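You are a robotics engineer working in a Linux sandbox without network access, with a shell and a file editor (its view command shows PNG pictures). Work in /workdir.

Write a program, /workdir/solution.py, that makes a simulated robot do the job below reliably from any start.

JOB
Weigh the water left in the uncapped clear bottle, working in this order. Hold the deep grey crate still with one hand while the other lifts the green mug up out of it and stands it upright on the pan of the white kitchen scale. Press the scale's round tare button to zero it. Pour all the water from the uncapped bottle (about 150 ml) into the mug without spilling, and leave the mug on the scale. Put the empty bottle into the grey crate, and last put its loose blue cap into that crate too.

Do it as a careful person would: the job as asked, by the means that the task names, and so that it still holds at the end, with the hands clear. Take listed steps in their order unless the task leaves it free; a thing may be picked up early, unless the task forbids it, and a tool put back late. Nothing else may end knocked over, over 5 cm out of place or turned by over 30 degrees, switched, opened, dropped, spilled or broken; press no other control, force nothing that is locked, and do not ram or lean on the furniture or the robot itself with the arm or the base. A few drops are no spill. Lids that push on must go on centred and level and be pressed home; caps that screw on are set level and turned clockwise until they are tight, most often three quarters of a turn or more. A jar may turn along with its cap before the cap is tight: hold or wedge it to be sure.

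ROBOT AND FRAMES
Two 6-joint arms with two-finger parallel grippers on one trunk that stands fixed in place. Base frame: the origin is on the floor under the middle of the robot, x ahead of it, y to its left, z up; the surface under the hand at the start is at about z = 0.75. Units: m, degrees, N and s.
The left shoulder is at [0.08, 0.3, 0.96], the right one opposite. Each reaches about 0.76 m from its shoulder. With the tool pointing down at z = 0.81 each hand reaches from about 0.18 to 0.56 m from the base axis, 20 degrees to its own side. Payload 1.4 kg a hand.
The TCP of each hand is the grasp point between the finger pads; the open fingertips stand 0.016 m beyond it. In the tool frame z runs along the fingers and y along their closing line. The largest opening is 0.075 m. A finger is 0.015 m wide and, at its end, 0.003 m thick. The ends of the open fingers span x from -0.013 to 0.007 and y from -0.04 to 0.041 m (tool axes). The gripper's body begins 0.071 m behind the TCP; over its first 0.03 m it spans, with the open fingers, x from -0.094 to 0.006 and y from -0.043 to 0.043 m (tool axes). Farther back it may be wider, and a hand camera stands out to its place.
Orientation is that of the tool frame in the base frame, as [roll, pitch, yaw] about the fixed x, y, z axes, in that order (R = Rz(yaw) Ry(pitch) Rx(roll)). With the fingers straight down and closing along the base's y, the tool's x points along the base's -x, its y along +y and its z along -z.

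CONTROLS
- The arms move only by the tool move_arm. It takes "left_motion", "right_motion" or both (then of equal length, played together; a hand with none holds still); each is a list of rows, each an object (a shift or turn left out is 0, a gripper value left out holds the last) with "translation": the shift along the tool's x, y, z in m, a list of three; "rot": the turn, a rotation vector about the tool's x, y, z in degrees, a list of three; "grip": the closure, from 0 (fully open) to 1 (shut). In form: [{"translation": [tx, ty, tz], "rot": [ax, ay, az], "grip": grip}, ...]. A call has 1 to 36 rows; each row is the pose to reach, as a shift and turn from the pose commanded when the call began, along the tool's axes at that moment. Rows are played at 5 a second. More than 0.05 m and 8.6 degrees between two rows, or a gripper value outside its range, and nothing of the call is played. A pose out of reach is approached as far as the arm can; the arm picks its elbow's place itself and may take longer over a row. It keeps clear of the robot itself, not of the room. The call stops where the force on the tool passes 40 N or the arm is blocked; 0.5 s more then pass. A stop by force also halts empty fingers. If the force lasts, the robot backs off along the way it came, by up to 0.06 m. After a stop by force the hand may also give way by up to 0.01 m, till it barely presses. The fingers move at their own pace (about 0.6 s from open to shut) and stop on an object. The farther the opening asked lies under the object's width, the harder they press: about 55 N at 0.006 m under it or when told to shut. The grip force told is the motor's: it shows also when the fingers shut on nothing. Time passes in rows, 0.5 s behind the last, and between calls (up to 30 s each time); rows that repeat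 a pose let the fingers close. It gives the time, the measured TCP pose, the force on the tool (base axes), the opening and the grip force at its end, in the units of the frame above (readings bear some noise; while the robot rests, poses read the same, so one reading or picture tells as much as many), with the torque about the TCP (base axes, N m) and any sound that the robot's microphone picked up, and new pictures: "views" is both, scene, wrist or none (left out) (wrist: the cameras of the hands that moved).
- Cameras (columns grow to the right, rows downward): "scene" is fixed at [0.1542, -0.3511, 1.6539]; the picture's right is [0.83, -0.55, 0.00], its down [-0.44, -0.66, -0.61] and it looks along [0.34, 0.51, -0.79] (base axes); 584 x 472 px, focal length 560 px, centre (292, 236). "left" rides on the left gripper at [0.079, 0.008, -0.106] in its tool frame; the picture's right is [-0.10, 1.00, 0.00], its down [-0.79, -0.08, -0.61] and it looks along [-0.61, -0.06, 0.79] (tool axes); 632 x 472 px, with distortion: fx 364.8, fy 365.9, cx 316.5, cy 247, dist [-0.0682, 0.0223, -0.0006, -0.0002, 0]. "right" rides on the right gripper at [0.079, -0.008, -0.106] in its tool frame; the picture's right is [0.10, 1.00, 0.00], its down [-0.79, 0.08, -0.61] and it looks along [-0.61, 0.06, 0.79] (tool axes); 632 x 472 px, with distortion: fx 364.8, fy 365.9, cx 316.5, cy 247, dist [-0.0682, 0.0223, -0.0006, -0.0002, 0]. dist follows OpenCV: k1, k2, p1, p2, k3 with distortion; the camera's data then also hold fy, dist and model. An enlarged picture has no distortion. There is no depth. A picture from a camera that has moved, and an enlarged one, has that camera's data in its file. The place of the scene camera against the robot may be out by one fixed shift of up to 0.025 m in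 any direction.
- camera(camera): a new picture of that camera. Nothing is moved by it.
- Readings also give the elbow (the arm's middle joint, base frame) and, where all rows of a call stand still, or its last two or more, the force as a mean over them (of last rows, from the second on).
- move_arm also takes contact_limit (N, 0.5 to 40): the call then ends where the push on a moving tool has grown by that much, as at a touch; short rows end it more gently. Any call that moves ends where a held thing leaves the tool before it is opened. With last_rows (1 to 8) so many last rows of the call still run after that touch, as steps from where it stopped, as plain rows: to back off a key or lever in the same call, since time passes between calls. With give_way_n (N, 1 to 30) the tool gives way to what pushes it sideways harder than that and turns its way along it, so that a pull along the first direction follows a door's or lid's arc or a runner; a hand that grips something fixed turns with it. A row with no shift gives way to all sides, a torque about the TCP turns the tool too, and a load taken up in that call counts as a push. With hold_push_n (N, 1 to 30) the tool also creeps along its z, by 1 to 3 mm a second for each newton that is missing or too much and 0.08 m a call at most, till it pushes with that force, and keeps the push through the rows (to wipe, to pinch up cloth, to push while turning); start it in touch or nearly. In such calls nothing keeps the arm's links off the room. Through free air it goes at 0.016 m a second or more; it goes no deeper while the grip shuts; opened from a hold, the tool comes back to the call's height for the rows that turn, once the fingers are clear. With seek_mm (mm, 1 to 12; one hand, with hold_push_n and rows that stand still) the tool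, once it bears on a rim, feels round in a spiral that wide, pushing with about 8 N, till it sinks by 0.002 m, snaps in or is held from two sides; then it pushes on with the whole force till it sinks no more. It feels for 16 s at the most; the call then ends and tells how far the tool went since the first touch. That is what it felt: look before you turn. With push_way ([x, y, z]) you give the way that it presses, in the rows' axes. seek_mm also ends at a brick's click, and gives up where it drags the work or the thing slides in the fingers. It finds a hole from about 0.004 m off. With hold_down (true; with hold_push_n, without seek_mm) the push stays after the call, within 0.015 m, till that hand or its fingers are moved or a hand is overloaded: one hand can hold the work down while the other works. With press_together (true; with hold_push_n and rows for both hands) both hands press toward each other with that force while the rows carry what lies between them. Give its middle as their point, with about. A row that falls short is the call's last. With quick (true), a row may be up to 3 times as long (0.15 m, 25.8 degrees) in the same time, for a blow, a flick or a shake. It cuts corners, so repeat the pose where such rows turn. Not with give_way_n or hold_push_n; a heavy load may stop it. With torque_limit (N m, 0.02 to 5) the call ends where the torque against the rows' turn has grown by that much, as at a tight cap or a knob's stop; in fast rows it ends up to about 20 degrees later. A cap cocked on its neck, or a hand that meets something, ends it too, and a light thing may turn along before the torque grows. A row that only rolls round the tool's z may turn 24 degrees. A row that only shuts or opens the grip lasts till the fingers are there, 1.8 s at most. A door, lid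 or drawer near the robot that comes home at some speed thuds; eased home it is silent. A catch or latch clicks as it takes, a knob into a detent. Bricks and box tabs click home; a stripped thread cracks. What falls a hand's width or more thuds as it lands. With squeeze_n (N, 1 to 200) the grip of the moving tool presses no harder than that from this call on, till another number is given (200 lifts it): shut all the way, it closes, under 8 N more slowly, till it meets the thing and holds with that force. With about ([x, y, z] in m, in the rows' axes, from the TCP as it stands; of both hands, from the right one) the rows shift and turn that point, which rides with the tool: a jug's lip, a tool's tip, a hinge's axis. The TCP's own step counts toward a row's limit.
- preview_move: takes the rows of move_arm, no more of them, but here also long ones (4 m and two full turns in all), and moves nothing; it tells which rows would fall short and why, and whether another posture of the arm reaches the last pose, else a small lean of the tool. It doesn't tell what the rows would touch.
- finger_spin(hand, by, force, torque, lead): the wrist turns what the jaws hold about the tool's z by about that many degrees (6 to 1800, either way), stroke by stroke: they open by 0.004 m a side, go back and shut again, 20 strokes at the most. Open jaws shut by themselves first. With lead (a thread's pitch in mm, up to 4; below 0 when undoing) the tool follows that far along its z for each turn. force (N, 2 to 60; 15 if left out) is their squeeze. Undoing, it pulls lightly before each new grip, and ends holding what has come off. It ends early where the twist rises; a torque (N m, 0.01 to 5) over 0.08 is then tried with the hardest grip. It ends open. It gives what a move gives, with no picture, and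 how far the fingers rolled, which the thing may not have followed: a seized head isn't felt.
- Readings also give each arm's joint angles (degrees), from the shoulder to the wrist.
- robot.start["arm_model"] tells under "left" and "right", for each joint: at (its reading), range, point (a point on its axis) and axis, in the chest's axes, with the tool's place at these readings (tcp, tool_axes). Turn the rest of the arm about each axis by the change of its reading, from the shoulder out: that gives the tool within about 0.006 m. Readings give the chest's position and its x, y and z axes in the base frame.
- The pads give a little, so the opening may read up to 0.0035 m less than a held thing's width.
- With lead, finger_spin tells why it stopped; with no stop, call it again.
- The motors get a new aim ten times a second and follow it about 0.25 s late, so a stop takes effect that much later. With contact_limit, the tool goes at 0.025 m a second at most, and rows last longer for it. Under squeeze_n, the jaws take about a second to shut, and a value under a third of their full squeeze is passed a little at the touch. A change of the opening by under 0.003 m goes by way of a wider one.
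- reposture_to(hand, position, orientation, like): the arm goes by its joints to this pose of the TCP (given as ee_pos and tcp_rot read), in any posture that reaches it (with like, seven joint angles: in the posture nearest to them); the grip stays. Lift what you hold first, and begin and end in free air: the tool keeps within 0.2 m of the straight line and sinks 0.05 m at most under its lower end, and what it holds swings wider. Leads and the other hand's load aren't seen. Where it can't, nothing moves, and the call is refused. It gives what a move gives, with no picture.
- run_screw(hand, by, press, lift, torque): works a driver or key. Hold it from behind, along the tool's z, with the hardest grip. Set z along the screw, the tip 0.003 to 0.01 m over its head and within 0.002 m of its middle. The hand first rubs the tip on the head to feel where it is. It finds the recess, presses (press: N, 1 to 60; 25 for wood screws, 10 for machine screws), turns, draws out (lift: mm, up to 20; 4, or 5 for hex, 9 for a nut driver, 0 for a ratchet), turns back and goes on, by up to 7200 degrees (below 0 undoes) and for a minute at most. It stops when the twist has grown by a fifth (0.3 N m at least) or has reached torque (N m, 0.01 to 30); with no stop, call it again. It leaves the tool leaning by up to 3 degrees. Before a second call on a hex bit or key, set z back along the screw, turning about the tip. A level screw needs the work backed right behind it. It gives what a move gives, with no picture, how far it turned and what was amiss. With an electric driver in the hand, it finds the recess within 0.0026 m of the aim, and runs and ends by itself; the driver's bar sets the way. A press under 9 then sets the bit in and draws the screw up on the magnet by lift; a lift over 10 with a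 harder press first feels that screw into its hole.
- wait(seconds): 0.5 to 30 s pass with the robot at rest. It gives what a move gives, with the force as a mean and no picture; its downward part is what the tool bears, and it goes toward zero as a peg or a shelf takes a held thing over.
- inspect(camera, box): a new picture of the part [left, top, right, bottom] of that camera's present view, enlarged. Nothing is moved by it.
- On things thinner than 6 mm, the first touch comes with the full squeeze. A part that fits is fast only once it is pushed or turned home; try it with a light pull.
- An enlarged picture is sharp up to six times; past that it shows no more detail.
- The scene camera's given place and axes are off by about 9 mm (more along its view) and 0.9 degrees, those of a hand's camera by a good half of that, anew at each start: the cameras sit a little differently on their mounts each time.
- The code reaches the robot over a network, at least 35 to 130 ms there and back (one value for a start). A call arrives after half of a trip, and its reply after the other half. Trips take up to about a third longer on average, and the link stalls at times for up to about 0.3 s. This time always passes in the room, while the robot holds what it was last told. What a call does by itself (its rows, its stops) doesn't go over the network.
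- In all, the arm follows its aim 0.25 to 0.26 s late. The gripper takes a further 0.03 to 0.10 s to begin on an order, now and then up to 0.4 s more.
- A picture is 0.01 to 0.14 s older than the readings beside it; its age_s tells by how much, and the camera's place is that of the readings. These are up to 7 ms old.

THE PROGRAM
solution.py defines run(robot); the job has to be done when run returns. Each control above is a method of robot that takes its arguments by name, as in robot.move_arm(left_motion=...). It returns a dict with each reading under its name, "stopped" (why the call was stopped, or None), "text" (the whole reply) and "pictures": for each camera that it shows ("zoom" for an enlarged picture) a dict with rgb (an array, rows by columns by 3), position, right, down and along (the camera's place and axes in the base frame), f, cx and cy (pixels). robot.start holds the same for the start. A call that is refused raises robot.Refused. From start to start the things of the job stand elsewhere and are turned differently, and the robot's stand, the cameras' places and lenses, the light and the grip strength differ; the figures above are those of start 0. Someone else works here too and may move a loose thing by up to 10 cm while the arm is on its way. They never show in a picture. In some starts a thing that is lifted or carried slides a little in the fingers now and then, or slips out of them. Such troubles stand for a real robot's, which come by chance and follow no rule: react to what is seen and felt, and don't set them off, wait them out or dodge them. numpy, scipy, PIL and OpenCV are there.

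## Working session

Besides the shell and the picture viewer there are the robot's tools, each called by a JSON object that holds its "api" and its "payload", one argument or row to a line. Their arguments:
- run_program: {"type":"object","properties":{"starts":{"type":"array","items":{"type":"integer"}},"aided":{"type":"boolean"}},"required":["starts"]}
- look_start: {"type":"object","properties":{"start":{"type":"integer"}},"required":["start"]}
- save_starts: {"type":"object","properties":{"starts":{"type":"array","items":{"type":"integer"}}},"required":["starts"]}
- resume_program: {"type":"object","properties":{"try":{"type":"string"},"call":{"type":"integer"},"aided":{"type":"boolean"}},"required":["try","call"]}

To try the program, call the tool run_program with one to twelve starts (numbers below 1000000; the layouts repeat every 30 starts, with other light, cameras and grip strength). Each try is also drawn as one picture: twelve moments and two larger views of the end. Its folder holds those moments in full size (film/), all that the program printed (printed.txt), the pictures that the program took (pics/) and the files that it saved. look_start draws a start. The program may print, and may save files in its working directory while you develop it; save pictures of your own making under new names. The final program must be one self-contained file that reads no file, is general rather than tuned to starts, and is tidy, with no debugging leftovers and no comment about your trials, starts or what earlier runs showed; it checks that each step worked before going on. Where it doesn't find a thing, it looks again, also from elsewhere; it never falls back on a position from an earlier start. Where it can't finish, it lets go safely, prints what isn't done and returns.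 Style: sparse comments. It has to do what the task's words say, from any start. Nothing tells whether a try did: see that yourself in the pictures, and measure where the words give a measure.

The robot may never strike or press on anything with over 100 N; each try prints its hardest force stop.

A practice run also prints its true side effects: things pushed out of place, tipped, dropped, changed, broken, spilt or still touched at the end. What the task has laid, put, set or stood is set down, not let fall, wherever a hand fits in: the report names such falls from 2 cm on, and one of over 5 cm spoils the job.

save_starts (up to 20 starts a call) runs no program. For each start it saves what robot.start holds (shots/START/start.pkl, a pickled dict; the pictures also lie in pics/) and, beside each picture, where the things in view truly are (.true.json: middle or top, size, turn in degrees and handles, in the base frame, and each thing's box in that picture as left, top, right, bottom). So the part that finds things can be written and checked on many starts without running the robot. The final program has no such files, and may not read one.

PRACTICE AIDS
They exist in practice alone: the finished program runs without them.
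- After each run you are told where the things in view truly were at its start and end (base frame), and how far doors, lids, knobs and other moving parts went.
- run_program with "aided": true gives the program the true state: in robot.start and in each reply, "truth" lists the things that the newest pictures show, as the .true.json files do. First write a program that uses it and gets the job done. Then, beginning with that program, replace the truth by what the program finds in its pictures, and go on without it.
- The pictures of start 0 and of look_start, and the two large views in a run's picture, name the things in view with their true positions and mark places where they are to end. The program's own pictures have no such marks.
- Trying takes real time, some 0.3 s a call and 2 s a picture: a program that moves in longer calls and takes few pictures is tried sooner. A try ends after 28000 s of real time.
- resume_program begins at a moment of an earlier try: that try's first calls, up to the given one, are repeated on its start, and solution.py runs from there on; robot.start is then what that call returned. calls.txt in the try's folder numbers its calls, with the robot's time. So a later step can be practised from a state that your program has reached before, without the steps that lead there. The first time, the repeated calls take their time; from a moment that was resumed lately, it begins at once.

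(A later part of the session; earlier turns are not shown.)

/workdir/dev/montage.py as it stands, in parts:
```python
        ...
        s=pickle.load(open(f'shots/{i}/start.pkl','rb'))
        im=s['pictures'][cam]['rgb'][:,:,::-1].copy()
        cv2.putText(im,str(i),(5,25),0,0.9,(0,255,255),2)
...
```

View /workdir/dev/m2.png

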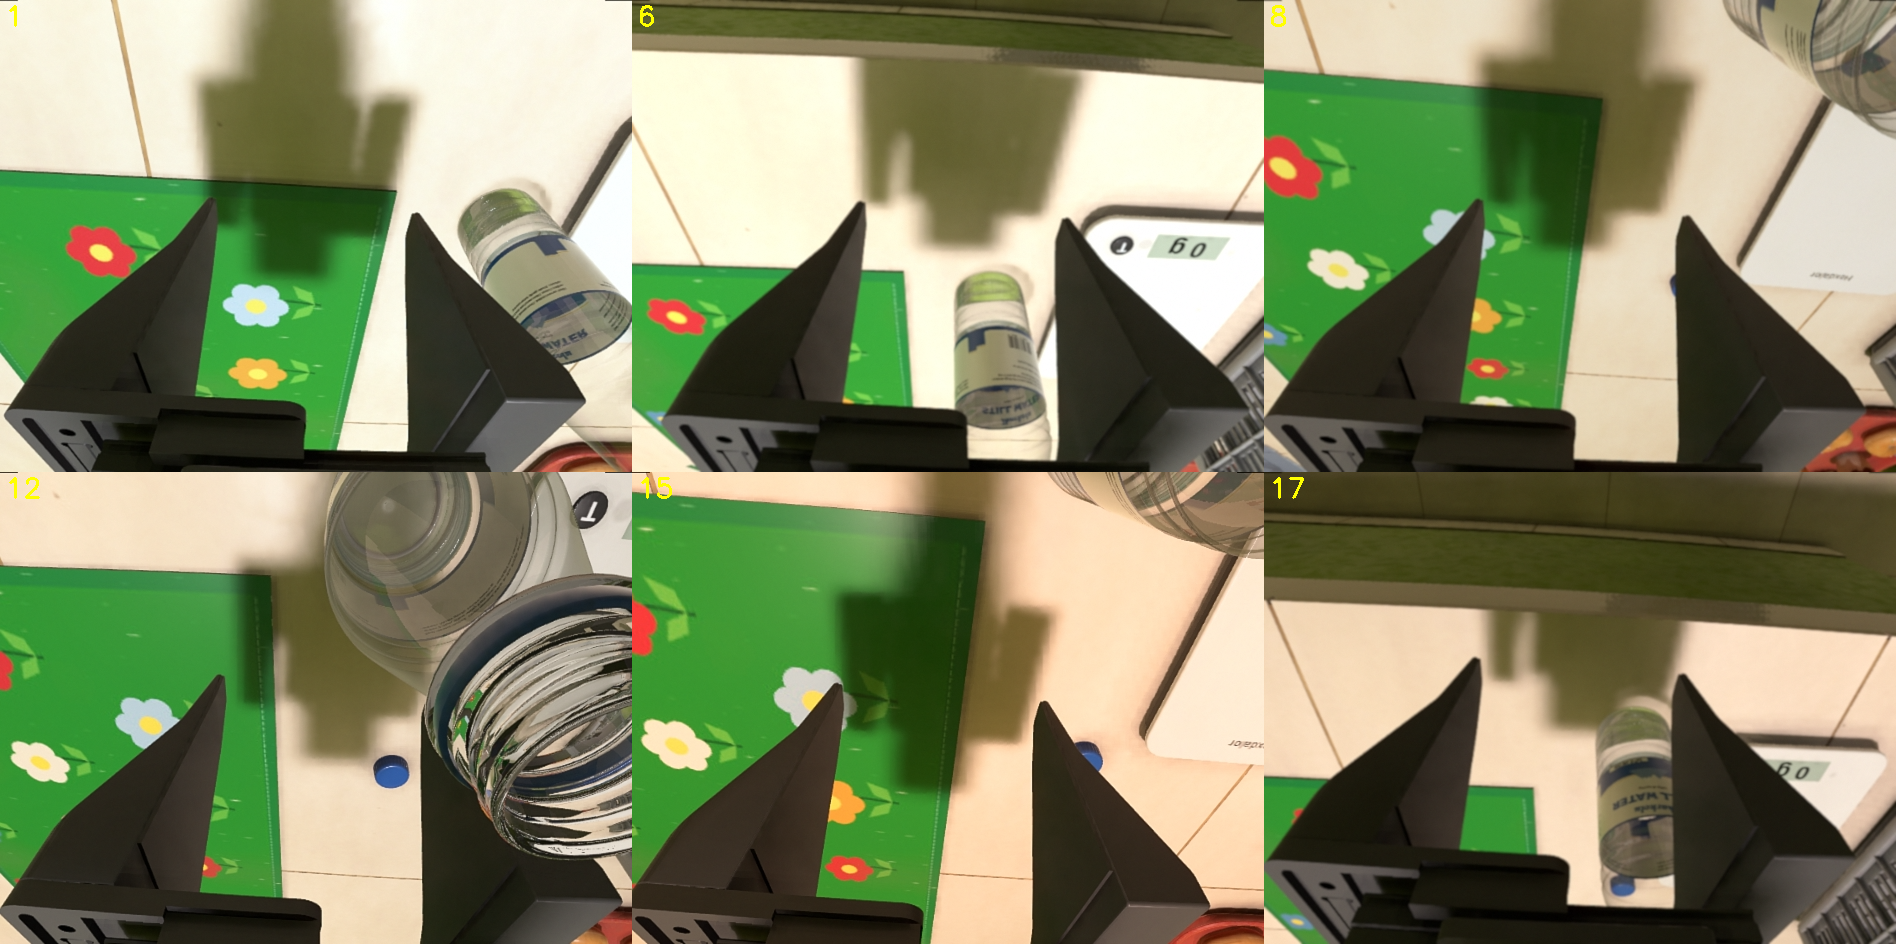

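View /workdir/dev/m3.png

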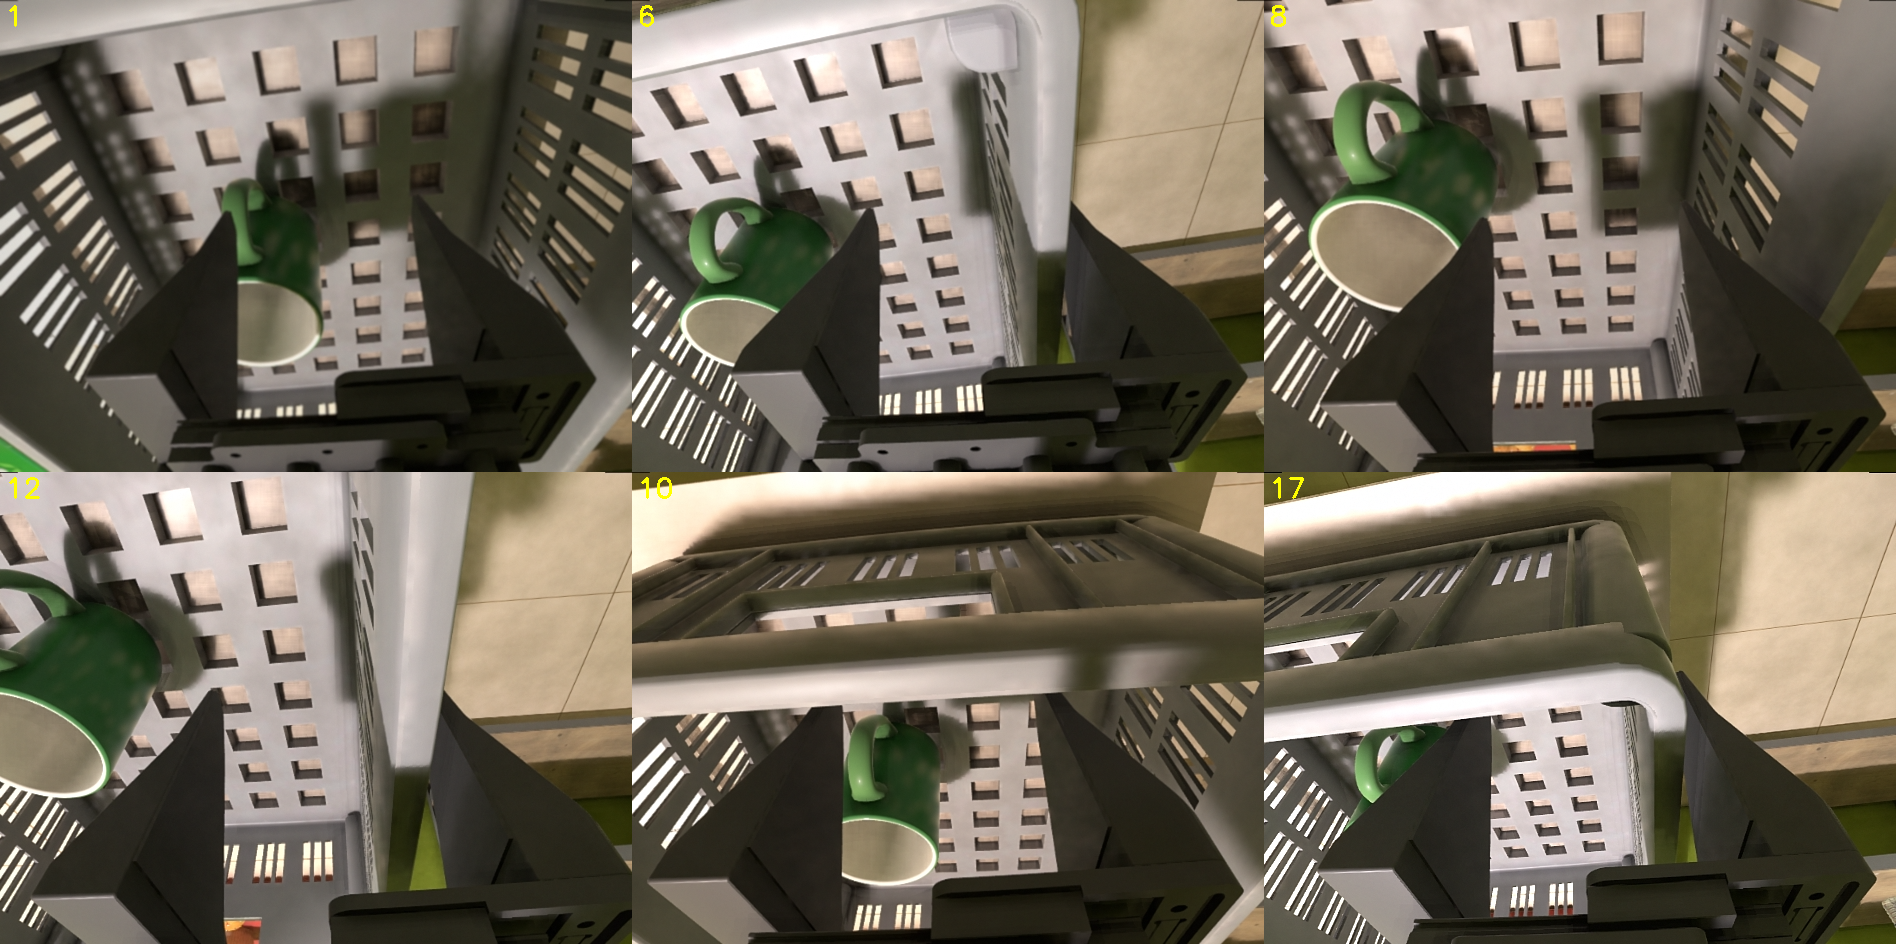

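```bash
cd /workdir; cat > dev/kin0.py <<'E'
import pickle,numpy as np
from scipy.spatial.transform import Rotation as Ro
np.set_printoptions(precision=4,suppress=True,linewidth=160)
def fk(m,q):
    R=np.eye(3);t=np.zeros(3);pts=[];axs=[]
    for p,a,q0,qi in zip(m['point'],m['axis'],m['at'],q):
        p=np.array(p);a=np.array(a)
        pts.append(R@p+t);axs.append(R@a)
        if np.linalg.norm(a)<.5: continue
        Ri=Ro.from_rotvec(a/np.linalg.norm(a)*np.radians(qi-q0)).as_matrix()
        t=t+R@(p-Ri@p);R=R@Ri
    return R@np.array(m['tcp'])+t,R@np.array(m['tool_axes']).T,np.array(pts),np.array(axs)
for i in (0,6,8,15):
    s=pickle.load(open(f'shots/{i}/start.pkl','rb'))
    for h in ('left','right'):
        m=s['arm_model'][h]
        p,R,pts,axs=fk(m,[0,0,0,90,0,90,0])
        print(i,h,m['at'],p,R.ravel())
        if i in (0,6): print(np.c_[pts,axs])
E
python3 dev/kin0.py
```

```text
0 left [-0.28, 26.58, 0.0, 93.22, 59.94, 90.3, -0.21] [0.5653 0.2999 0.28  ] [ 0.0001  0.0001  1.     -0.0001  1.     -0.0001 -1.     -0.0001  0.0001]
[[ 0.06    0.3    -0.0409  0.      0.     -1.    ]
 [ 0.08    0.3     0.      0.0001  1.      0.    ]
 [ 0.08    0.3     0.      0.      0.      0.    ]
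 [ 0.08    0.2999  0.264   0.0001  1.     -0.    ]
 [ 0.325   0.3     0.324   0.0001  1.     -0.    ]
 [ 0.3989  0.3     0.3635 -0.0001  0.      1.    ]
 [ 0.4343  0.3     0.324  -1.      0.0001 -0.0001]]
0 right [-0.3, 26.81, 0.0, 93.33, 59.97, 89.84, -0.3] [ 0.5653 -0.3     0.28  ] [ 0.     -0.      1.     -0.0001  1.      0.     -1.     -0.0001  0.    ]
[[ 0.06   -0.3    -0.0409  0.      0.      1.    ]
 [ 0.08   -0.3     0.      0.0001  1.      0.    ]
 [ 0.08   -0.3     0.      0.      0.      0.    ]
 [ 0.08   -0.3     0.264   0.0001  1.     -0.    ]
 [ 0.325  -0.3     0.324   0.0001  1.     -0.    ]
 [ 0.399  -0.3     0.3635  0.     -0.     -1.    ]
 [ 0.4343 -0.3     0.324   1.      0.      0.    ]]
6 left [0.26, 26.53, 0.0, 92.61, 61.06, 90.47, -0.21] [0.5652 0.3    0.28  ] [-0.0001  0.0001  1.      0.      1.      0.     -1.      0.     -0.    ]
[[ 0.06    0.3    -0.0409  0.      0.     -1.    ]
 [ 0.08    0.3     0.      0.0001  1.      0.    ]
 [ 0.08    0.3     0.      0.      0.      0.    ]
 [ 0.08    0.2999  0.264   0.0001  1.      0.    ]
 [ 0.325   0.2999  0.324   0.0001  1.     -0.    ]
 [ 0.3989  0.3     0.3635  0.     -0.      1.    ]
 [ 0.4343  0.2999  0.324  -1.     -0.      0.    ]]
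6 right [0.27, 7.96, 0.0, 118.42, 53.88, 89.57, -0.31] [ 0.5654 -0.2999  0.28  ] [-0.0001 -0.0002  1.      0.      1.      0.0001 -1.     -0.     -0.    ]
[[ 0.06   -0.3    -0.0409  0.      0.      1.    ]
 [ 0.08   -0.3     0.     -0.0001  1.      0.    ]
 [ 0.08   -0.3     0.      0.      0.      0.    ]
 [ 0.08   -0.3     0.264  -0.0001  1.      0.    ]
 [ 0.3251 -0.3     0.324  -0.0001  1.     -0.    ]
 [ 0.399  -0.2999  0.3635 -0.0001 -0.     -1.    ]
 [ 0.4344 -0.3     0.324   1.      0.0001 -0.    ]]
8 left [0.32, 26.59, 0.0, 92.7, 59.72, 90.28, -0.22] [0.5653 0.3    0.2799] [-0.0001 -0.0001  1.      0.0001  1.      0.0002 -1.      0.     -0.0001]
8 right [0.32, 26.35, 0.0, 91.57, 62.42, 90.01, -0.26] [ 0.5653 -0.2999  0.2799] [-0.0002 -0.0001  1.     -0.0001  1.      0.0001 -1.     -0.0001 -0.0002]
15 left [0.15, 26.5, 0.0, 93.14, 59.95, 90.41, -0.15] [0.5653 0.3001 0.28  ] [ 0.0001 -0.0001  1.      0.0001  1.      0.0002 -1.      0.      0.    ]
15 right [-0.29, 52.39, 0.0, 53.01, 74.44, 89.94, -0.29] [ 0.5653 -0.3     0.28  ] [ 0.0001 -0.      1.      0.0001  1.      0.     -1.      0.0001  0.0001]
```

```bash
cd /workdir; mkdir -p dev/parts; cat > dev/parts/base0.py <<'E'
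import math
import numpy as np
import cv2
from scipy.spatial.transform import Rotation

UP = np.array([0.0, 0.0, 1.0])
DOWN_TOOL = np.diag([-1.0, 1.0, -1.0])

def unit(v):
    v = np.asarray(v, float)
    return v / np.linalg.norm(v)

def turn(vector):
    return Rotation.from_rotvec(vector).as_matrix()

def turn_vector(matrix):
    return Rotation.from_matrix(matrix).as_rotvec()

def about(axis, degrees):
    return turn(np.eye(3)["xyz".index(axis)] * math.radians(degrees))

def aim(heading, tilt, roll=0.0):
    return about("z", heading) @ about("y", -tilt) @ DOWN_TOOL @ about("z", roll)

class Chain:
    def __init__(self, model, chest):
        rot, shift, points, axes = np.eye(3), np.zeros(3), [], []
        for p, a, at, zero in zip(model["point"], model["axis"], model["at"], (0, 0, 0, 90, 0, 90, 0)):
            p, a = np.array(p), np.array(a)
            points.append(rot @ p + shift)
            axes.append(rot @ a)
            step = turn(a * math.radians(zero - at))
            shift, rot = shift + rot @ (p - step @ p), rot @ step
        tcp = rot @ model["tcp"] + shift
        self.base = np.array([points[0][0], points[0][1], points[1][2]]) + chest
        self.offset = points[1][0] - points[0][0]
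        self.upper = points[3][2] - points[1][2]
        fore = points[4] - points[3]
        self.fore, self.fore_angle = math.hypot(fore[0], fore[2]), math.atan2(fore[2], fore[0])
        self.link = points[5][0] - points[4][0]
        self.wrist = np.array([tcp[2] - points[4][2], 0.0, points[5][0] - tcp[0]])
        self.sign = np.sign([axes[0][2], 1, 1, 1, axes[5][2], axes[6][0]])
        self.zero = np.array([0, 0, 90, 0, 90, 0])
        limits = (np.delete(np.array(model["range"]), 2, 0) - self.zero[:, None]) * self.sign[:, None]
        self.low, self.high = limits.min(1), limits.max(1)

    def angles(self, readings):
        return (np.delete(readings, 2) - self.zero) * self.sign

    def forward(self, q):
        r1 = about("z", q[0])
        shoulder = self.base + r1[:, 0] * self.offset
        r2 = r1 @ about("y", q[1])
        elbow = shoulder + r2[:, 2] * self.upper
        r3 = r2 @ about("y", q[2])
        hinge = elbow + r3 @ [self.fore * math.cos(self.fore_angle), 0, self.fore * math.sin(self.fore_angle)]
        r4 = r3 @ about("y", q[3])
        wrist = hinge + r4[:, 0] * self.link
        rot = r4 @ about("z", q[4]) @ about("x", q[5]) @ about("y", 90)
        return wrist - rot @ self.wrist, rot, (shoulder, elbow, hinge, wrist)

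    def inverse(self, pos, rot):
        w = pos + rot @ self.wrist - self.base
        q0 = math.atan2(w[1], w[0])
        c, s = math.cos(q0), math.sin(q0)
        local = np.array([[c, s, 0], [-s, c, 0], [0, 0, 1]]) @ rot
        pitch = math.atan2(-local[2, 2], local[0, 2])
        q4 = math.asin(max(-1, min(1, local[1, 2])))
        q5 = math.atan2(local[1, 0], local[1, 1])
        r = math.hypot(w[0], w[1]) - self.offset - self.link * math.cos(pitch)
        z = w[2] + self.link * math.sin(pitch)
        d = math.hypot(r, z)
        if not abs(self.upper - self.fore) + 0.02 < d < self.upper + self.fore:
            return None, -1.0
        at_shoulder = math.acos((self.upper ** 2 + d * d - self.fore ** 2) / (2 * self.upper * d))
        at_elbow = math.acos((self.upper ** 2 + self.fore ** 2 - d * d) / (2 * self.upper * self.fore))
        q1 = math.pi / 2 - math.atan2(z, r) - at_shoulder
        q2 = math.pi / 2 - at_elbow + self.fore_angle
        q = np.degrees([q0, q1, q2, pitch - q1 - q2, q4, q5])
        return q, min((q - self.low).min(), (self.high - q).min(), 180 - math.degrees(at_elbow))
E
cat > dev/t1.py <<'E'
import pickle
exec(open('dev/parts/base0.py').read())
np.set_printoptions(precision=4,suppress=True,linewidth=160)
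from dev.kin0 import fk
s=pickle.load(open('shots/6/start.pkl','rb'))
for h in('left','right'):
    c=Chain(s['arm_model'][h],np.array(s['chest position']))
    print(c.__dict__)
    for k in range(3):
        rd=np.array([0,30,0,90,20,90,0])+np.random.uniform(-40,40,7)*[1,1,0,1,1,1,2]
        p,R,_,_=fk(s['arm_model'][h],rd)
        q=c.angles(rd); p2,R2,_=c.forward(q)
        print(p+s['chest position']-p2,np.abs(R-R2).max(),q,c.inverse(p2,R2))
E
PYTHONPATH=. python3 dev/t1.py | tail -14
```

```text
Traceback (most recent call last):
  File "/workdir/dev/t1.py", line 2, in <module>
    exec(open('dev/parts/base0.py').read())
    ~~~~^^^^^^^^^^^^^^^^^^^^^^^^^^^^^^^^^^^
  File "<string>", line 3, in <module>
ModuleNotFoundError: No module named 'cv2'
```

```bash
cd /workdir; echo $PYTHONPATH; PYTHONPATH=$PYTHONPATH:. python3 dev/t1.py | tail -8
```

```text
{'base': array([0.0599, 0.2999, 0.9601]), 'offset': np.float64(0.020000247863025705), 'upper': np.float64(0.2639909210089727), 'fore': 0.2522361195144967, 'fore_angle': 0.24015427503406314, 'link': np.float64(0.07396171178636879), 'wrist': array([-0.044 ,  0.    , -0.1663]), 'sign': array([-1.,  1.,  1.,  1.,  1., -1.]), 'zero': array([ 0,  0, 90,  0, 90,  0]), 'low': array([-173.,  -88.,  -88.,  -88.,  -88., -118.]), 'high': array([148., 118.,  85.,  88.,  88., 118.])}
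[-0. -0. -0.] 5.5189520874077136e-05 [ 32.393   59.0657 -16.3132  -4.1696  11.5811 -63.8838] (array([ 32.393 ,  59.0657, -16.3132,  -4.1696,  11.5811, -63.8838]), np.float64(54.116227146416044))
[-0. -0. -0.] 8.08790621839306e-05 [ 10.508   44.7076 -38.7666  23.9559   8.4463 -41.8006] (array([ 10.508 ,  44.7076, -38.7666,  23.9559,   8.4463, -41.8006]), 37.47353397266812)
[-0.  0. -0.] 6.699191347059319e-05 [-27.9732  10.6516   3.1136  32.4178  13.9907 -40.9502] (array([-27.9732,  10.6516,   3.1136,  32.4178,  13.9907, -40.9502]), np.float64(55.58220230652257))
{'base': array([ 0.0599, -0.3001,  0.9601]), 'offset': np.float64(0.020000249171465867), 'upper': np.float64(0.2640489504211605), 'fore': 0.2522408769090703, 'fore_angle': 0.23980498724840926, 'link': np.float64(0.07392063258039044), 'wrist': array([-0.044 ,  0.    , -0.1664]), 'sign': array([ 1.,  1.,  1.,  1., -1.,  1.]), 'zero': array([ 0,  0, 90,  0, 90,  0]), 'low': array([-148.,  -88.,  -88.,  -88.,  -88., -118.]), 'high': array([173., 118.,  85.,  88.,  88., 118.])}
[-0.      0.     -0.0001] 0.00011411452926268773 [  7.0321  59.5313  11.8645  -0.0526   2.5948 -67.3171] (array([  7.0321,  59.5313,  11.8645,  -0.0526,   2.5948, -67.3171]), np.float64(50.68286903221009))
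[0.0001 0.     0.    ] 0.00012089663429454278 [-19.0568  -2.1349  23.4952  26.4319   9.4675  44.3015] (array([-19.0568,  -2.1349,  23.4952,  26.4319,   9.4675,  44.3015]), np.float64(61.50478855298144))
[-0.  0. -0.] 9.573153680397795e-05 [-39.8471  56.674   32.8981  13.3827 -23.6861 -42.3097] (array([-39.8471,  56.674 ,  32.8981,  13.3827, -23.6861, -42.3097]), np.float64(52.101916432472))
```

```bash
cd /workdir; cat > dev/parts/logger.py <<'E'

import pickle as _pickle
class _Log:
    def __init__(self, robot):
        self._r = robot; self.start = robot.start; self.Refused = robot.Refused
        self._f = open("log.pkl", "wb"); self._n = 0
        self._put("start", {}, robot.start)
    def _put(self, name, kw, reply):
        r = dict(reply)
        if r.get("pictures"):
            r["pictures"] = {c: {**p, "rgb": cv2.imencode(".png", p["rgb"])[1]} for c, p in r["pictures"].items()}
        _pickle.dump((name, kw, r), self._f); self._f.flush()
    def __getattr__(self, name):
        def call(**kw):
            reply = getattr(self._r, name)(**kw)
            self._n += 1
            self._put(name, kw, reply)
            return reply
        return call
_run = run
def run(robot):
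    _run(_Log(robot))
E
cat > dev/lib.py <<'E'
import pickle,json,glob,os,numpy as np,cv2
np.set_printoptions(precision=4,suppress=True,linewidth=170)
def load(path):
    if os.path.isdir(path): path=glob.glob(path+'/**/log.pkl',recursive=True)[0]
    out=[]
    with open(path,'rb') as f:
        while True:
            try: n,k,r=pickle.load(f)
            except EOFError: break
            for c,p in (r.get('pictures') or {}).items(): p['rgb']=cv2.imdecode(p['rgb'],1)
            out.append((n,k,r))
    return out
def mont(imgs,cols,scale=1.0):
    h=max(i.shape[0] for i in imgs);w=max(i.shape[1] for i in imgs)
    rows=(len(imgs)+cols-1)//cols
    M=np.zeros((rows*h,cols*w,3),np.uint8)
    for k,i in enumerate(imgs):
        M[(k//cols)*h:(k//cols)*h+i.shape[0],(k%cols)*w:(k%cols)*w+i.shape[1]]=i
    if scale!=1: M=cv2.resize(M,None,fx=scale,fy=scale,interpolation=cv2.INTER_AREA)
    return M
def lab(rgb,t):
    im=rgb[:,:,::-1].copy(); cv2.putText(im,str(t),(5,25),0,0.8,(255,0,255),2); return im
E
cat > dev/parts/exp1.py <<'E'

class Rig:
    def __init__(self, robot):
        self.r = robot; self.last = robot.start
        self.cmd = {h: self.pose(h) for h in ("left", "right")}
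    def pose(self, h):
        return np.array(self.last[h + "_ee_pos"]), Rotation.from_euler("xyz", self.last[h + "_tcp_rot"], degrees=True).as_matrix()
    def go(self, views="wrist", grip=None, **targets):
        n = 2
        for h, (p, R) in targets.items():
            p0, R0 = self.cmd[h]
            n = max(n, np.linalg.norm(p - p0) / 0.025, np.degrees(np.linalg.norm(turn_vector(R0.T @ R))) / 5)
        n = min(36, int(math.ceil(n)))
        kw = {}
        for h, (p, R) in targets.items():
            p0, R0 = self.cmd[h]
            d, v = R0.T @ (p - p0), np.degrees(turn_vector(R0.T @ R))
            rows = []
            for i in range(1, n + 1):
                s = 0.5 - 0.5 * math.cos(math.pi * i / n)
                rows.append({"translation": list(d * s), "rot": list(v * s)})
                if grip is not None: rows[-1]["grip"] = grip
            kw[h + "_motion"] = rows
            self.cmd[h] = (np.array(p), R)
        self.last = self.r.move_arm(views=views, **kw)
        for h in targets:
            p, R = self.pose(h)
            print(h, "t", self.last["t"], "err mm", np.round((p - self.cmd[h][0]) * 1000, 1), "deg", np.round(np.degrees(turn_vector(R @ self.cmd[h][1].T)), 1), self.last["stopped"], self.last[h + "_ft_force"])

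def run(robot):
    g = Rig(robot)
    L, R = g.cmd["left"], g.cmd["right"]
    A = np.array
    g.go(left=(L[0] + [0, 0, 0.13], L[1]), right=(R[0] + [0, 0, 0.13], R[1]), views="none")
    print(g.last["text"])
    g.go(left=(A([0.33, 0.26, 1.06]), aim(-5, 8)), right=(A([0.33, -0.26, 1.06]), aim(10, 8)), views="both")
    print(g.last["text"])
    g.go(left=(A([0.42, 0.22, 1.12]), aim(-10, 15)), right=(A([0.42, -0.26, 1.12]), aim(10, 15)))
    g.go(left=(A([0.42, 0.25, 1.0]), aim(-35, 30)), right=(A([0.35, -0.12, 1.06]), aim(30, 10)))
    g.go(left=(A([0.45, 0.25, 0.98]), aim(-10, 0)), right=(A([0.3, -0.0, 1.0]), aim(60, 30)))
    g.go(left=(A([0.45, 0.35, 1.05]), aim(-60, 20)), right=(A([0.3, -0.35, 1.02]), aim(30, 30)), views="both")
    g.go(left=(A([0.4, 0.02, 1.02]), aim(-40, 15)), right=(A([0.35, -0.42, 1.05]), aim(60, 25)))
    g.go(left=(A([0.48, -0.02, 1.02]), aim(-30, 40)), right=(A([0.55, -0.36, 1.02]), aim(20, 20)))
    g.go(left=(A([0.35, 0.1, 1.05]), aim(-90, 60)), right=(A([0.45, -0.25, 1.12]), aim(0, 0)), views="both")
    g.go(left=(A([0.35, 0.1, 1.05]), aim(-90, 50)), right=(A([0.45, -0.15, 1.1]), aim(80, 10)), grip=1.0, views="both")
    g.go(left=(A([0.33, 0.26, 1.06]), aim(-5, 8)), right=(A([0.33, -0.26, 1.06]), aim(10, 8)), grip=0.0)
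    r = robot.inspect(camera="scene", box=[200, 200, 346, 318])
    print(r["text"], r.keys())
    r = robot.inspect(camera="right", box=[200, 100, 358, 218])
    print(r["text"], {k: v for k, v in r["pictures"]["zoom"].items() if k != "rgb"}, r["pictures"]["zoom"]["rgb"].shape)
    r = robot.camera(camera="right")
    print(r["text"], r.keys())
E
cat dev/parts/base0.py dev/parts/exp1.py dev/parts/logger.py > solution.py
```

```text
(no output)
```

{"api": "run_program", "payload": {
  "starts": [0,3],
  "aided": true
}}

```text
start 0: the program ran to its end; ended at 29 s after 14 calls; force stops 0; side effects: none; picture: runs/002_start0/film.png
truly, at the start (base frame, m): spare crate middle [0.51, 0.28, 0.835], turned 0.0 degrees; mug middle [0.462, 0.25, 0.809], turned 180.0 degrees; kitchen scale pan top [0.498, -0.01, 0.768], turned -90.0 degrees; kitchen scale tare button middle [0.394, -0.065, 0.769], slid to -0.0 (shut 0.0, open 0.002); water bottle middle [0.4, -0.154, 0.856], turned 150.0 degrees; lid middle [0.61, -0.13, 0.756], turned -90.0 degrees; kitchen scale middle [0.48, -0.01, 0.759], turned -90.0 degrees
truly, at the end (base frame, m): spare crate middle [0.51, 0.28, 0.835], turned 0.0 degrees; mug middle [0.462, 0.25, 0.809], turned 180.0 degrees; kitchen scale pan top [0.498, -0.01, 0.768], turned -90.0 degrees; kitchen scale tare button middle [0.394, -0.065, 0.769], slid to -0.0 (shut 0.0, open 0.002); water bottle middle [0.4, -0.154, 0.856], turned 150.0 degrees; lid middle [0.61, -0.13, 0.756], turned -90.0 degrees; kitchen scale middle [0.48, -0.01, 0.759], turned -90.0 degrees
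truly, parts that move: kitchen scale tare button slides from 0 (shut) to 2 (open) mm: -0 at the start, -0 to -0 on the way, -0 at the end
: [0.332, -0.2611, 1.0526]
right_tcp_rot: [180.0, 8.0, -170.3]
right_ft_force: [3.7, -0.2, 3.3]
right_moment: [0.04, 0.02, 0.04]
right_gripper_width: 0.075
right_grasp_force: 0.1
right_joint angles: [8.2, 5.1, 0.0, 81.5, 85.3, 89.8, -1.4]
right_elbow: [0.1018, -0.2941, 1.2216]
left joints allow a turn about the tool's z of: [130.0, -120.0]
right joints allow a turn about the tool's z of: [120.0, -120.0]
chest position: [-0.0001, 0.0, 0.96]
chest axes: [[1.0, 0.0, 0.0], [0.0, 1.0, 0.0], [0.0, 0.0, 1.0]]
left t 4.3 err mm [-68.7  29.6 -50.6] deg [0.6 4.7 3.9] None [-4.6, 1.5, -3.5]
right t 4.3 err mm [-67.    0.6 -50.4] deg [-0.8  4.7 -0.1] None [-0.3, 0.8, -0.8]
left t 6.3 err mm [-76.8  29.7 -51.1] deg [1.1 5.2 3.6] None [5.6, 1.0, 3.1]
right t 6.3 err mm [-69.7  -2.1 -44.9] deg [-0.8  4.2 -0. ] None [-2.6, -3.5, -1.1]
left t 8.6 err mm [-81.4  33.1 -52.5] deg [0.5 4.6 3.6] None [-4.1, 1.1, -1.1]
right t 8.6 err mm [-74.2  -3.2 -45. ] deg [-1.2  4.8 -0.7] None [2.2, 1.4, 1.5]
left t 12.2 err mm [-80.6  31.4 -55.9] deg [0.9 5.4 3.7] None [-0.2, -1.4, -1.6]
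right t 12.2 err mm [-75.   -0.8 -42.6] deg [-0.9  4.9 -0.2] None [-0.6, 2.9, -2.6]
left t 15.7 err mm [-62.6  30.5 -51.3] deg [0.3 4.6 3.6] None [-6.0, 6.8, -2.8]
right t 15.7 err mm [-72.6   1.2 -43.5] deg [-0.6  4.4  0. ] None [-2.5, 3.0, -3.0]
left t 18.1 err mm [-62.4  33.7 -63.1] deg [1.2 5.4 3.2] None [-0.2, -1.8, -0.3]
right t 18.1 err mm [-78.   -3.5 -59.1] deg [-0.5  4.6  0.1] None [-6.2, 0.8, -2.7]
left t 20.4 err mm [-19.1 -13.5 -59.2] deg [ 7.3  7.9 22.8] None [4.6, -2.1, 2.6]
right t 20.4 err mm [ -27.8  -48.7 -106.5] deg [ 1.3 -3.7  9. ] None [0.9, -0.1, -0.7]
left t 24.4 err mm [-20.9  -8.8 -61.8] deg [ 6.6  8.2 22.6] None [-3.7, 1.5, -2.3]
right t 24.4 err mm [ -39.5  -51.7 -102.9] deg [ 0.6 -3.8  7.8] None [8.0, 1.5, 4.1]
left t 28.7 err mm [-77.2 -37.5 -38.2] deg [ 6.   7.2 19.8] None [-2.8, 0.0, -2.9]
right t 28.7 err mm [ -17.3  -63.5 -111.3] deg [ 0.9 -4.2  9.6] None [3.3, 0.8, -0.6]
4.00 times; it has an f, cx and cy of its own dict_keys(['stopped', 'text', '4.00 times; it has an f, cx and cy of its own', 'truth', 'pictures'])
3.94 times; it has an f, cx and cy of its own {'position': array([ 0.2226, -0.3642,  1.0356]), 'right': array([-0.4241,  0.9053, -0.0239]), 'down': array([0.5761, 0.29  , 0.7641]), 'along': array([ 0.6987,  0.3103, -0.6446]), 'f': 1436.1, 'cx': 466.4, 'cy': 586.2, 'age_s': 0.031} (472, 632, 3)
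taken dict_keys(['stopped', 'text', 'taken', 'truth', 'pictures'])

start 3: the program ran to its end; ended at 29 s after 14 calls; force stops 0; side effects: none; picture: runs/002_start3/film.png
truly, at the start (base frame, m): spare crate middle [0.51, 0.23, 0.835], turned 0.0 degrees; mug middle [0.462, 0.2, 0.809], turned 180.0 degrees; kitchen scale pan top [0.498, -0.06, 0.768], turned -90.0 degrees; kitchen scale tare button middle [0.394, -0.115, 0.769], slid to -0.0 (shut 0.0, open 0.002); water bottle middle [0.468, -0.207, 0.856], turned 140.0 degrees; spare crate top [0.51, 0.23, 0.762], turned 0.0 degrees; lid middle [0.61, -0.18, 0.756], turned -90.0 degrees; kitchen scale middle [0.48, -0.06, 0.759], turned -90.0 degrees
truly, at the end (base frame, m): spare crate middle [0.51, 0.23, 0.835], turned 0.0 degrees; mug middle [0.462, 0.2, 0.809], turned 180.0 degrees; kitchen scale pan top [0.498, -0.06, 0.768], turned -90.0 degrees; kitchen scale tare button middle [0.394, -0.115, 0.769], slid to -0.0 (shut 0.0, open 0.002); water bottle middle [0.468, -0.207, 0.856], turned 140.0 degrees; spare crate top [0.51, 0.23, 0.762], turned 0.0 degrees; lid middle [0.61, -0.18, 0.756], turned -90.0 degrees; kitchen scale middle [0.48, -0.06, 0.759], turned -90.0 degrees
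truly, parts that move: kitchen scale tare button slides from 0 (shut) to 2 (open) mm: -0 at the start, -0 to -0 on the way, -0 at the end
s: [0.3326, -0.2589, 1.0512]
right_tcp_rot: [179.7, 8.1, -170.0]
right_ft_force: [3.0, -0.5, 0.2]
right_moment: [0.05, -0.06, 0.06]
right_gripper_width: 0.0748
right_grasp_force: 0.1
right_joint angles: [8.5, 5.1, 0.0, 82.0, 84.8, 89.5, -1.5]
right_elbow: [0.104, -0.296, 1.2224]
left joints allow a turn about the tool's z of: [130.0, -120.0]
right joints allow a turn about the tool's z of: [120.0, -120.0]
chest position: [-0.0001, -0.0, 0.96]
chest axes: [[1.0, 0.0, 0.0], [0.0, 1.0, 0.0], [0.0, 0.0, 1.0]]
left t 4.6 err mm [-59.8  27.4 -48.7] deg [0.3 3.8 3.3] None [0.2, 0.9, -0.1]
right t 4.6 err mm [-61.9   3.1 -48.4] deg [-0.5  4.2 -0.1] None [-5.4, -0.1, -3.9]
left t 6.7 err mm [-66.3  26.9 -49.2] deg [0.7 4.7 3.3] None [3.3, -0.5, 1.0]
right t 6.7 err mm [-64.   -3.  -43.6] deg [-0.5  3.8  0.3] None [-0.4, 0.4, 1.2]
left t 8.9 err mm [-68.9  28.8 -49.5] deg [0.2 3.8 3.3] None [-9.2, 1.6, -2.0]
right t 8.9 err mm [-67.   -1.9 -45.6] deg [-1.1  4.4 -0.4] None [0.9, 1.9, 0.0]
left t 12.6 err mm [-69.4  26.3 -54. ] deg [0.7 4.6 3.5] None [0.9, 0.5, -2.6]
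right t 12.6 err mm [-69.4  -0.8 -42.1] deg [-1.2  4.2 -0.1] None [-0.4, 1.4, -0.2]
left t 16.1 err mm [-52.8  25.6 -47.7] deg [-0.1  4.   2.9] None [-4.9, 5.0, -3.8]
right t 16.1 err mm [-63.8   2.7 -42.4] deg [-0.6  4.  -0.1] None [-1.9, 2.3, -2.6]
left t 18.6 err mm [-52.8  27.3 -60.5] deg [1.  4.8 2.5] None [0.4, 0.0, -0.3]
right t 18.6 err mm [-73.1   0.6 -57.4] deg [-0.4  4.4  0.3] None [-6.6, 1.0, -2.1]
left t 20.7 err mm [  7.  -26.8 -64.6] deg [ 9.3  8.4 29.3] None [4.2, -3.1, 1.4]
right t 20.7 err mm [ -17.5  -51.7 -107.3] deg [ 1.5 -4.7  9.4] None [0.2, -0.3, -4.0]
left t 25.0 err mm [  4.5 -27.3 -63.3] deg [ 8.9  8.6 29.3] None [1.8, 0.1, -0.3]
right t 25.0 err mm [ -30.   -54.  -103.7] deg [ 0.9 -5.   8.9] None [3.6, 0.6, 1.8]
left t 28.9 err mm [-60.7 -71.4 -37.6] deg [ 6.3  5.9 22. ] None [-3.9, 1.1, -3.0]
right t 28.9 err mm [  -1.   -60.5 -111.4] deg [ 1.3 -5.3 13.7] None [4.6, -0.8, 0.8]
4.00 times; it has an f, cx and cy of its own dict_keys(['stopped', 'text', '4.00 times; it has an f, cx and cy of its own', 'truth', 'pictures'])
3.94 times; it has an f, cx and cy of its own {'position': array([ 0.2374, -0.3694,  1.0338]), 'right': array([-0.4872,  0.8729, -0.0263]), 'down': array([0.539 , 0.3243, 0.7774]), 'along': array([ 0.6871,  0.3646, -0.6285]), 'f': 1436.1, 'cx': 466.4, 'cy': 586.2, 'age_s': 0.021} (472, 632, 3)
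taken dict_keys(['stopped', 'text', 'taken', 'truth', 'pictures'])
```

```bash
cd /workdir; ls runs/002_start0; cat runs/002_start0/calls.txt | cut -c1-200; head -8 runs/002_start0/printed.txt; python3 - <<'E'
from dev.lib import *
L=load('runs/002_start0')
for i in (1,3,9): print(i,L[i][2]['text'][:1500]); print([k for k in L[i][2].keys()])
ims=[]
for i,(n,k,r) in enumerate(L):
    for c,p in (r.get('pictures') or {}).items():
        if i in (2,3,4,5,6,7) and c!='scene': ims.append(lab(p['rgb'],f'{i}{c}'))
cv2.imwrite('dev/a.png',mont(ims,4,0.75))
E
```

```text
calls.txt
film
film.png
log.pkl
pics
printed.txt
solution.py
1 1.8 s move_arm
2 3.2 s move_arm
3 4.3 s move_arm
4 6.3 s move_arm
5 8.6 s move_arm
6 12.2 s move_arm
7 15.7 s move_arm
8 18.1 s move_arm
9 20.4 s move_arm
10 24.4 s move_arm
11 28.7 s move_arm
12 28.8 s inspect
13 28.9 s inspect
14 28.9 s camera
left t 1.8 err mm [-1.2  0.2 -5.5] deg [-0.  -0.   0.1] None [-5.7, -0.1, -3.1]
right t 1.8 err mm [-1.7 -1.  -7.1] deg [-0.   0.3 -0. ] None [-6.7, 0.0, -4.6]
t: 1.8
left_ee_pos: [0.3963, 0.303, 1.0104]
left_tcp_rot: [179.7, 0.3, -179.8]
left_ft_force: [-5.7, -0.1, -3.1]
left_moment: [0.01, -0.04, 0.03]
left_gripper_width: 0.0748
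1 t: 1.8
left_ee_pos: [0.3963, 0.303, 1.0104]
left_tcp_rot: [179.7, 0.3, -179.8]
left_ft_force: [-5.7, -0.1, -3.1]
left_moment: [0.01, -0.04, 0.03]
left_gripper_width: 0.0748
left_grasp_force: 0.1
left_joint angles: [-0.4, 25.1, 0.0, 66.8, 87.7, 90.3, -0.2]
left_elbow: [0.1911, 0.3025, 1.1995]
left hand out of reach, approached as far as the arm can: row 6 (row 6: joint 4 at its end (1 is at the shoulder); short by 0.006 m and 0.0 degrees)
right_ee_pos: [0.395, -0.3025, 1.0072]
right_tcp_rot: [179.8, -0.4, -180.0]
right_ft_force: [-6.7, 0.0, -4.6]
right_moment: [0.01, -0.05, 0.02]
right_gripper_width: 0.075
right_grasp_force: 0.0
right_joint angles: [-0.4, 25.4, 0.0, 67.2, 87.8, 89.8, -0.4]
right_elbow: [0.1937, -0.3002, 1.2006]
right hand out of reach, approached as far as the arm can: row 6 (row 6: joint 4 at its end (1 is at the shoulder); short by 0.006 m and 0.0 degrees)
left joints allow a turn about the tool's z of: [120.0, -120.0]
right joints allow a turn about the tool's z of: [120.0, -120.0]
chest position: [-0.0001, 0.0, 0.96]
chest axes: [[1.0, 0.0, 0.0], [0.0, 1.0, 0.0], [0.0, 0.0, 1.0]]
['stopped', 'text', 't', 'left_ee_pos', 'left_tcp_rot', 'left_ft_force', 'left_moment', 'left_gripper_width', 'left_grasp_force', 'left_joint angles', 'left_elbow', 'left hand out of reach, approached as far as the arm can', 'right_ee_pos', 'right_tcp_rot', 'right_ft_force', 'right_moment', 'right_gripper_width', 'right_grasp_force', 'right_joint angles', 'right_elbow', 'right hand out of reach, approached as far as the arm can', "left joints allow a turn about the tool's z of", "right joints allow a turn about the tool's z of", 'chest position', 'chest axes', 'truth', 'pictures']
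3 t: 4.3
left_ee_pos: [0.3513, 0.2496, 1.0694]
left_tcp_rot: [-179.9, 10.3, 173.9]
left_ft_force: [-4.6, 1.5, -3.5]
left_moment: [-0.01, -0.03, -0.02]
left_gripper_width: 0.0748
left_grasp_force: 0.1
left_joint angles: [9.6, 9.0, 0.0, 73.1, 87.6, 90.5, 3.4]
left_elbow: [0.1198, 0.2896, 1.2252]
left hand out of reach, approached as far as the arm can: row 2 (row 2: joint 4 at its end (1 is at the shoulder); short by 0.011 m and 1.0 degrees)
right_ee_pos: [0.353, -0.2594, 1.0696]
right_tcp_rot: [180.0, 10.2, -170.1]
right_ft_force: [-0.3, 0.8, -0.8]
right_moment: [-0.04, 0.04, -0.06]
right_gripper_width: 0.075
right_grasp_force: 0.0
right_joint angles: [7.9, 9.2, 0.0, 72.9, 87.7, 89.7, -1.9]
right_elbow: [0.1226, -0.2923, 1.2201]
right hand out of reach, approached as far as the arm can: row 2 (row 2: joint 4 at its end (1 is at the shoulder); short by 0.009 m and 0.0 degrees)
left joints allow a turn about the tool's z of: [130.0, -120.0]
right joints allow a turn about the tool's z of: [120.0, -120.0]
chest position: [-0.0001, 0.0, 0.96]
chest axes: [[1.0, 0.0, 0.0], [0.0, 1.0, 0.0], [0.0, 0.0, 1.0]]
['stopped', 'text', 't', 'left_ee_pos', 'left_tcp_rot', 'left_ft_force', 'left_moment', 'left_gripper_width', 'left_grasp_force', 'left_joint angles', 'left_elbow', 'left hand out of reach, approached as far as the arm can', 'right_ee_pos', 'right_tcp_rot', 'right_ft_force', 'right_moment', 'right_gripper_width', 'right_grasp_force', 'right_joint angles', 'right_elbow', 'right hand out of reach, approached as far as the arm can', "left joints allow a turn about the tool's z of", "right joints allow a turn about the tool's z of", 'chest position', 'chest axes', 'truth', 'pictures']
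9 t: 20.4
left_ee_pos: [0.3309, 0.0865, 0.9908]
left_tcp_rot: [-170.1, 50.9, 121.1]
left_ft_force: [4.6, -2.1, 2.6]
left_moment: [0.08, 0.01, 0.09]
left_gripper_width: 0.0748
left_grasp_force: 0.2
left_joint angles: [25.0, -10.7, 0.0, 122.5, 27.3, 55.4, -25.3]
left_elbow: [0.0338, 0.3103, 1.2209]
right_ee_pos: [0.4222, -0.2987, 1.0135]
right_tcp_rot: [179.0, 3.8, -171.0]
right_ft_force: [0.9, -0.1, -0.7]
right_moment: [0.06, -0.04, 0.07]
right_gripper_width: 0.075
right_grasp_force: 0.1
right_joint angles: [0.5, 28.7, 0.0, 60.1, 87.5, 88.5, -8.4]
right_elbow: [0.2082, -0.2991, 1.1923]
right hand out of reach, approached as far as the arm can: row 8 (row 8: joint 4 at its end (1 is at the shoulder); short by 0.022 m and 4.0 degrees)
left joints allow a turn about the tool's z of: [90.0, -150.0]
right joints allow a turn about the tool's z of: [130.0, -110.0]
chest position: [-0.0001, 0.0, 0.96]
chest axes: [[1.0, 0.0, 0.0], [0.0, 1.0, 0.0], [0.0, 0.0, 1.0]]
['stopped', 'text', 't', 'left_ee_pos', 'left_tcp_rot', 'left_ft_force', 'left_moment', 'left_gripper_width', 'left_grasp_force', 'left_joint angles', 'left_elbow', 'right_ee_pos', 'right_tcp_rot', 'right_ft_force', 'right_moment', 'right_gripper_width', 'right_grasp_force', 'right_joint angles', 'right_elbow', 'right hand out of reach, approached as far as the arm can', "left joints allow a turn about the tool's z of", "right joints allow a turn about the tool's z of", 'chest position', 'chest axes', 'truth', 'pictures']
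```

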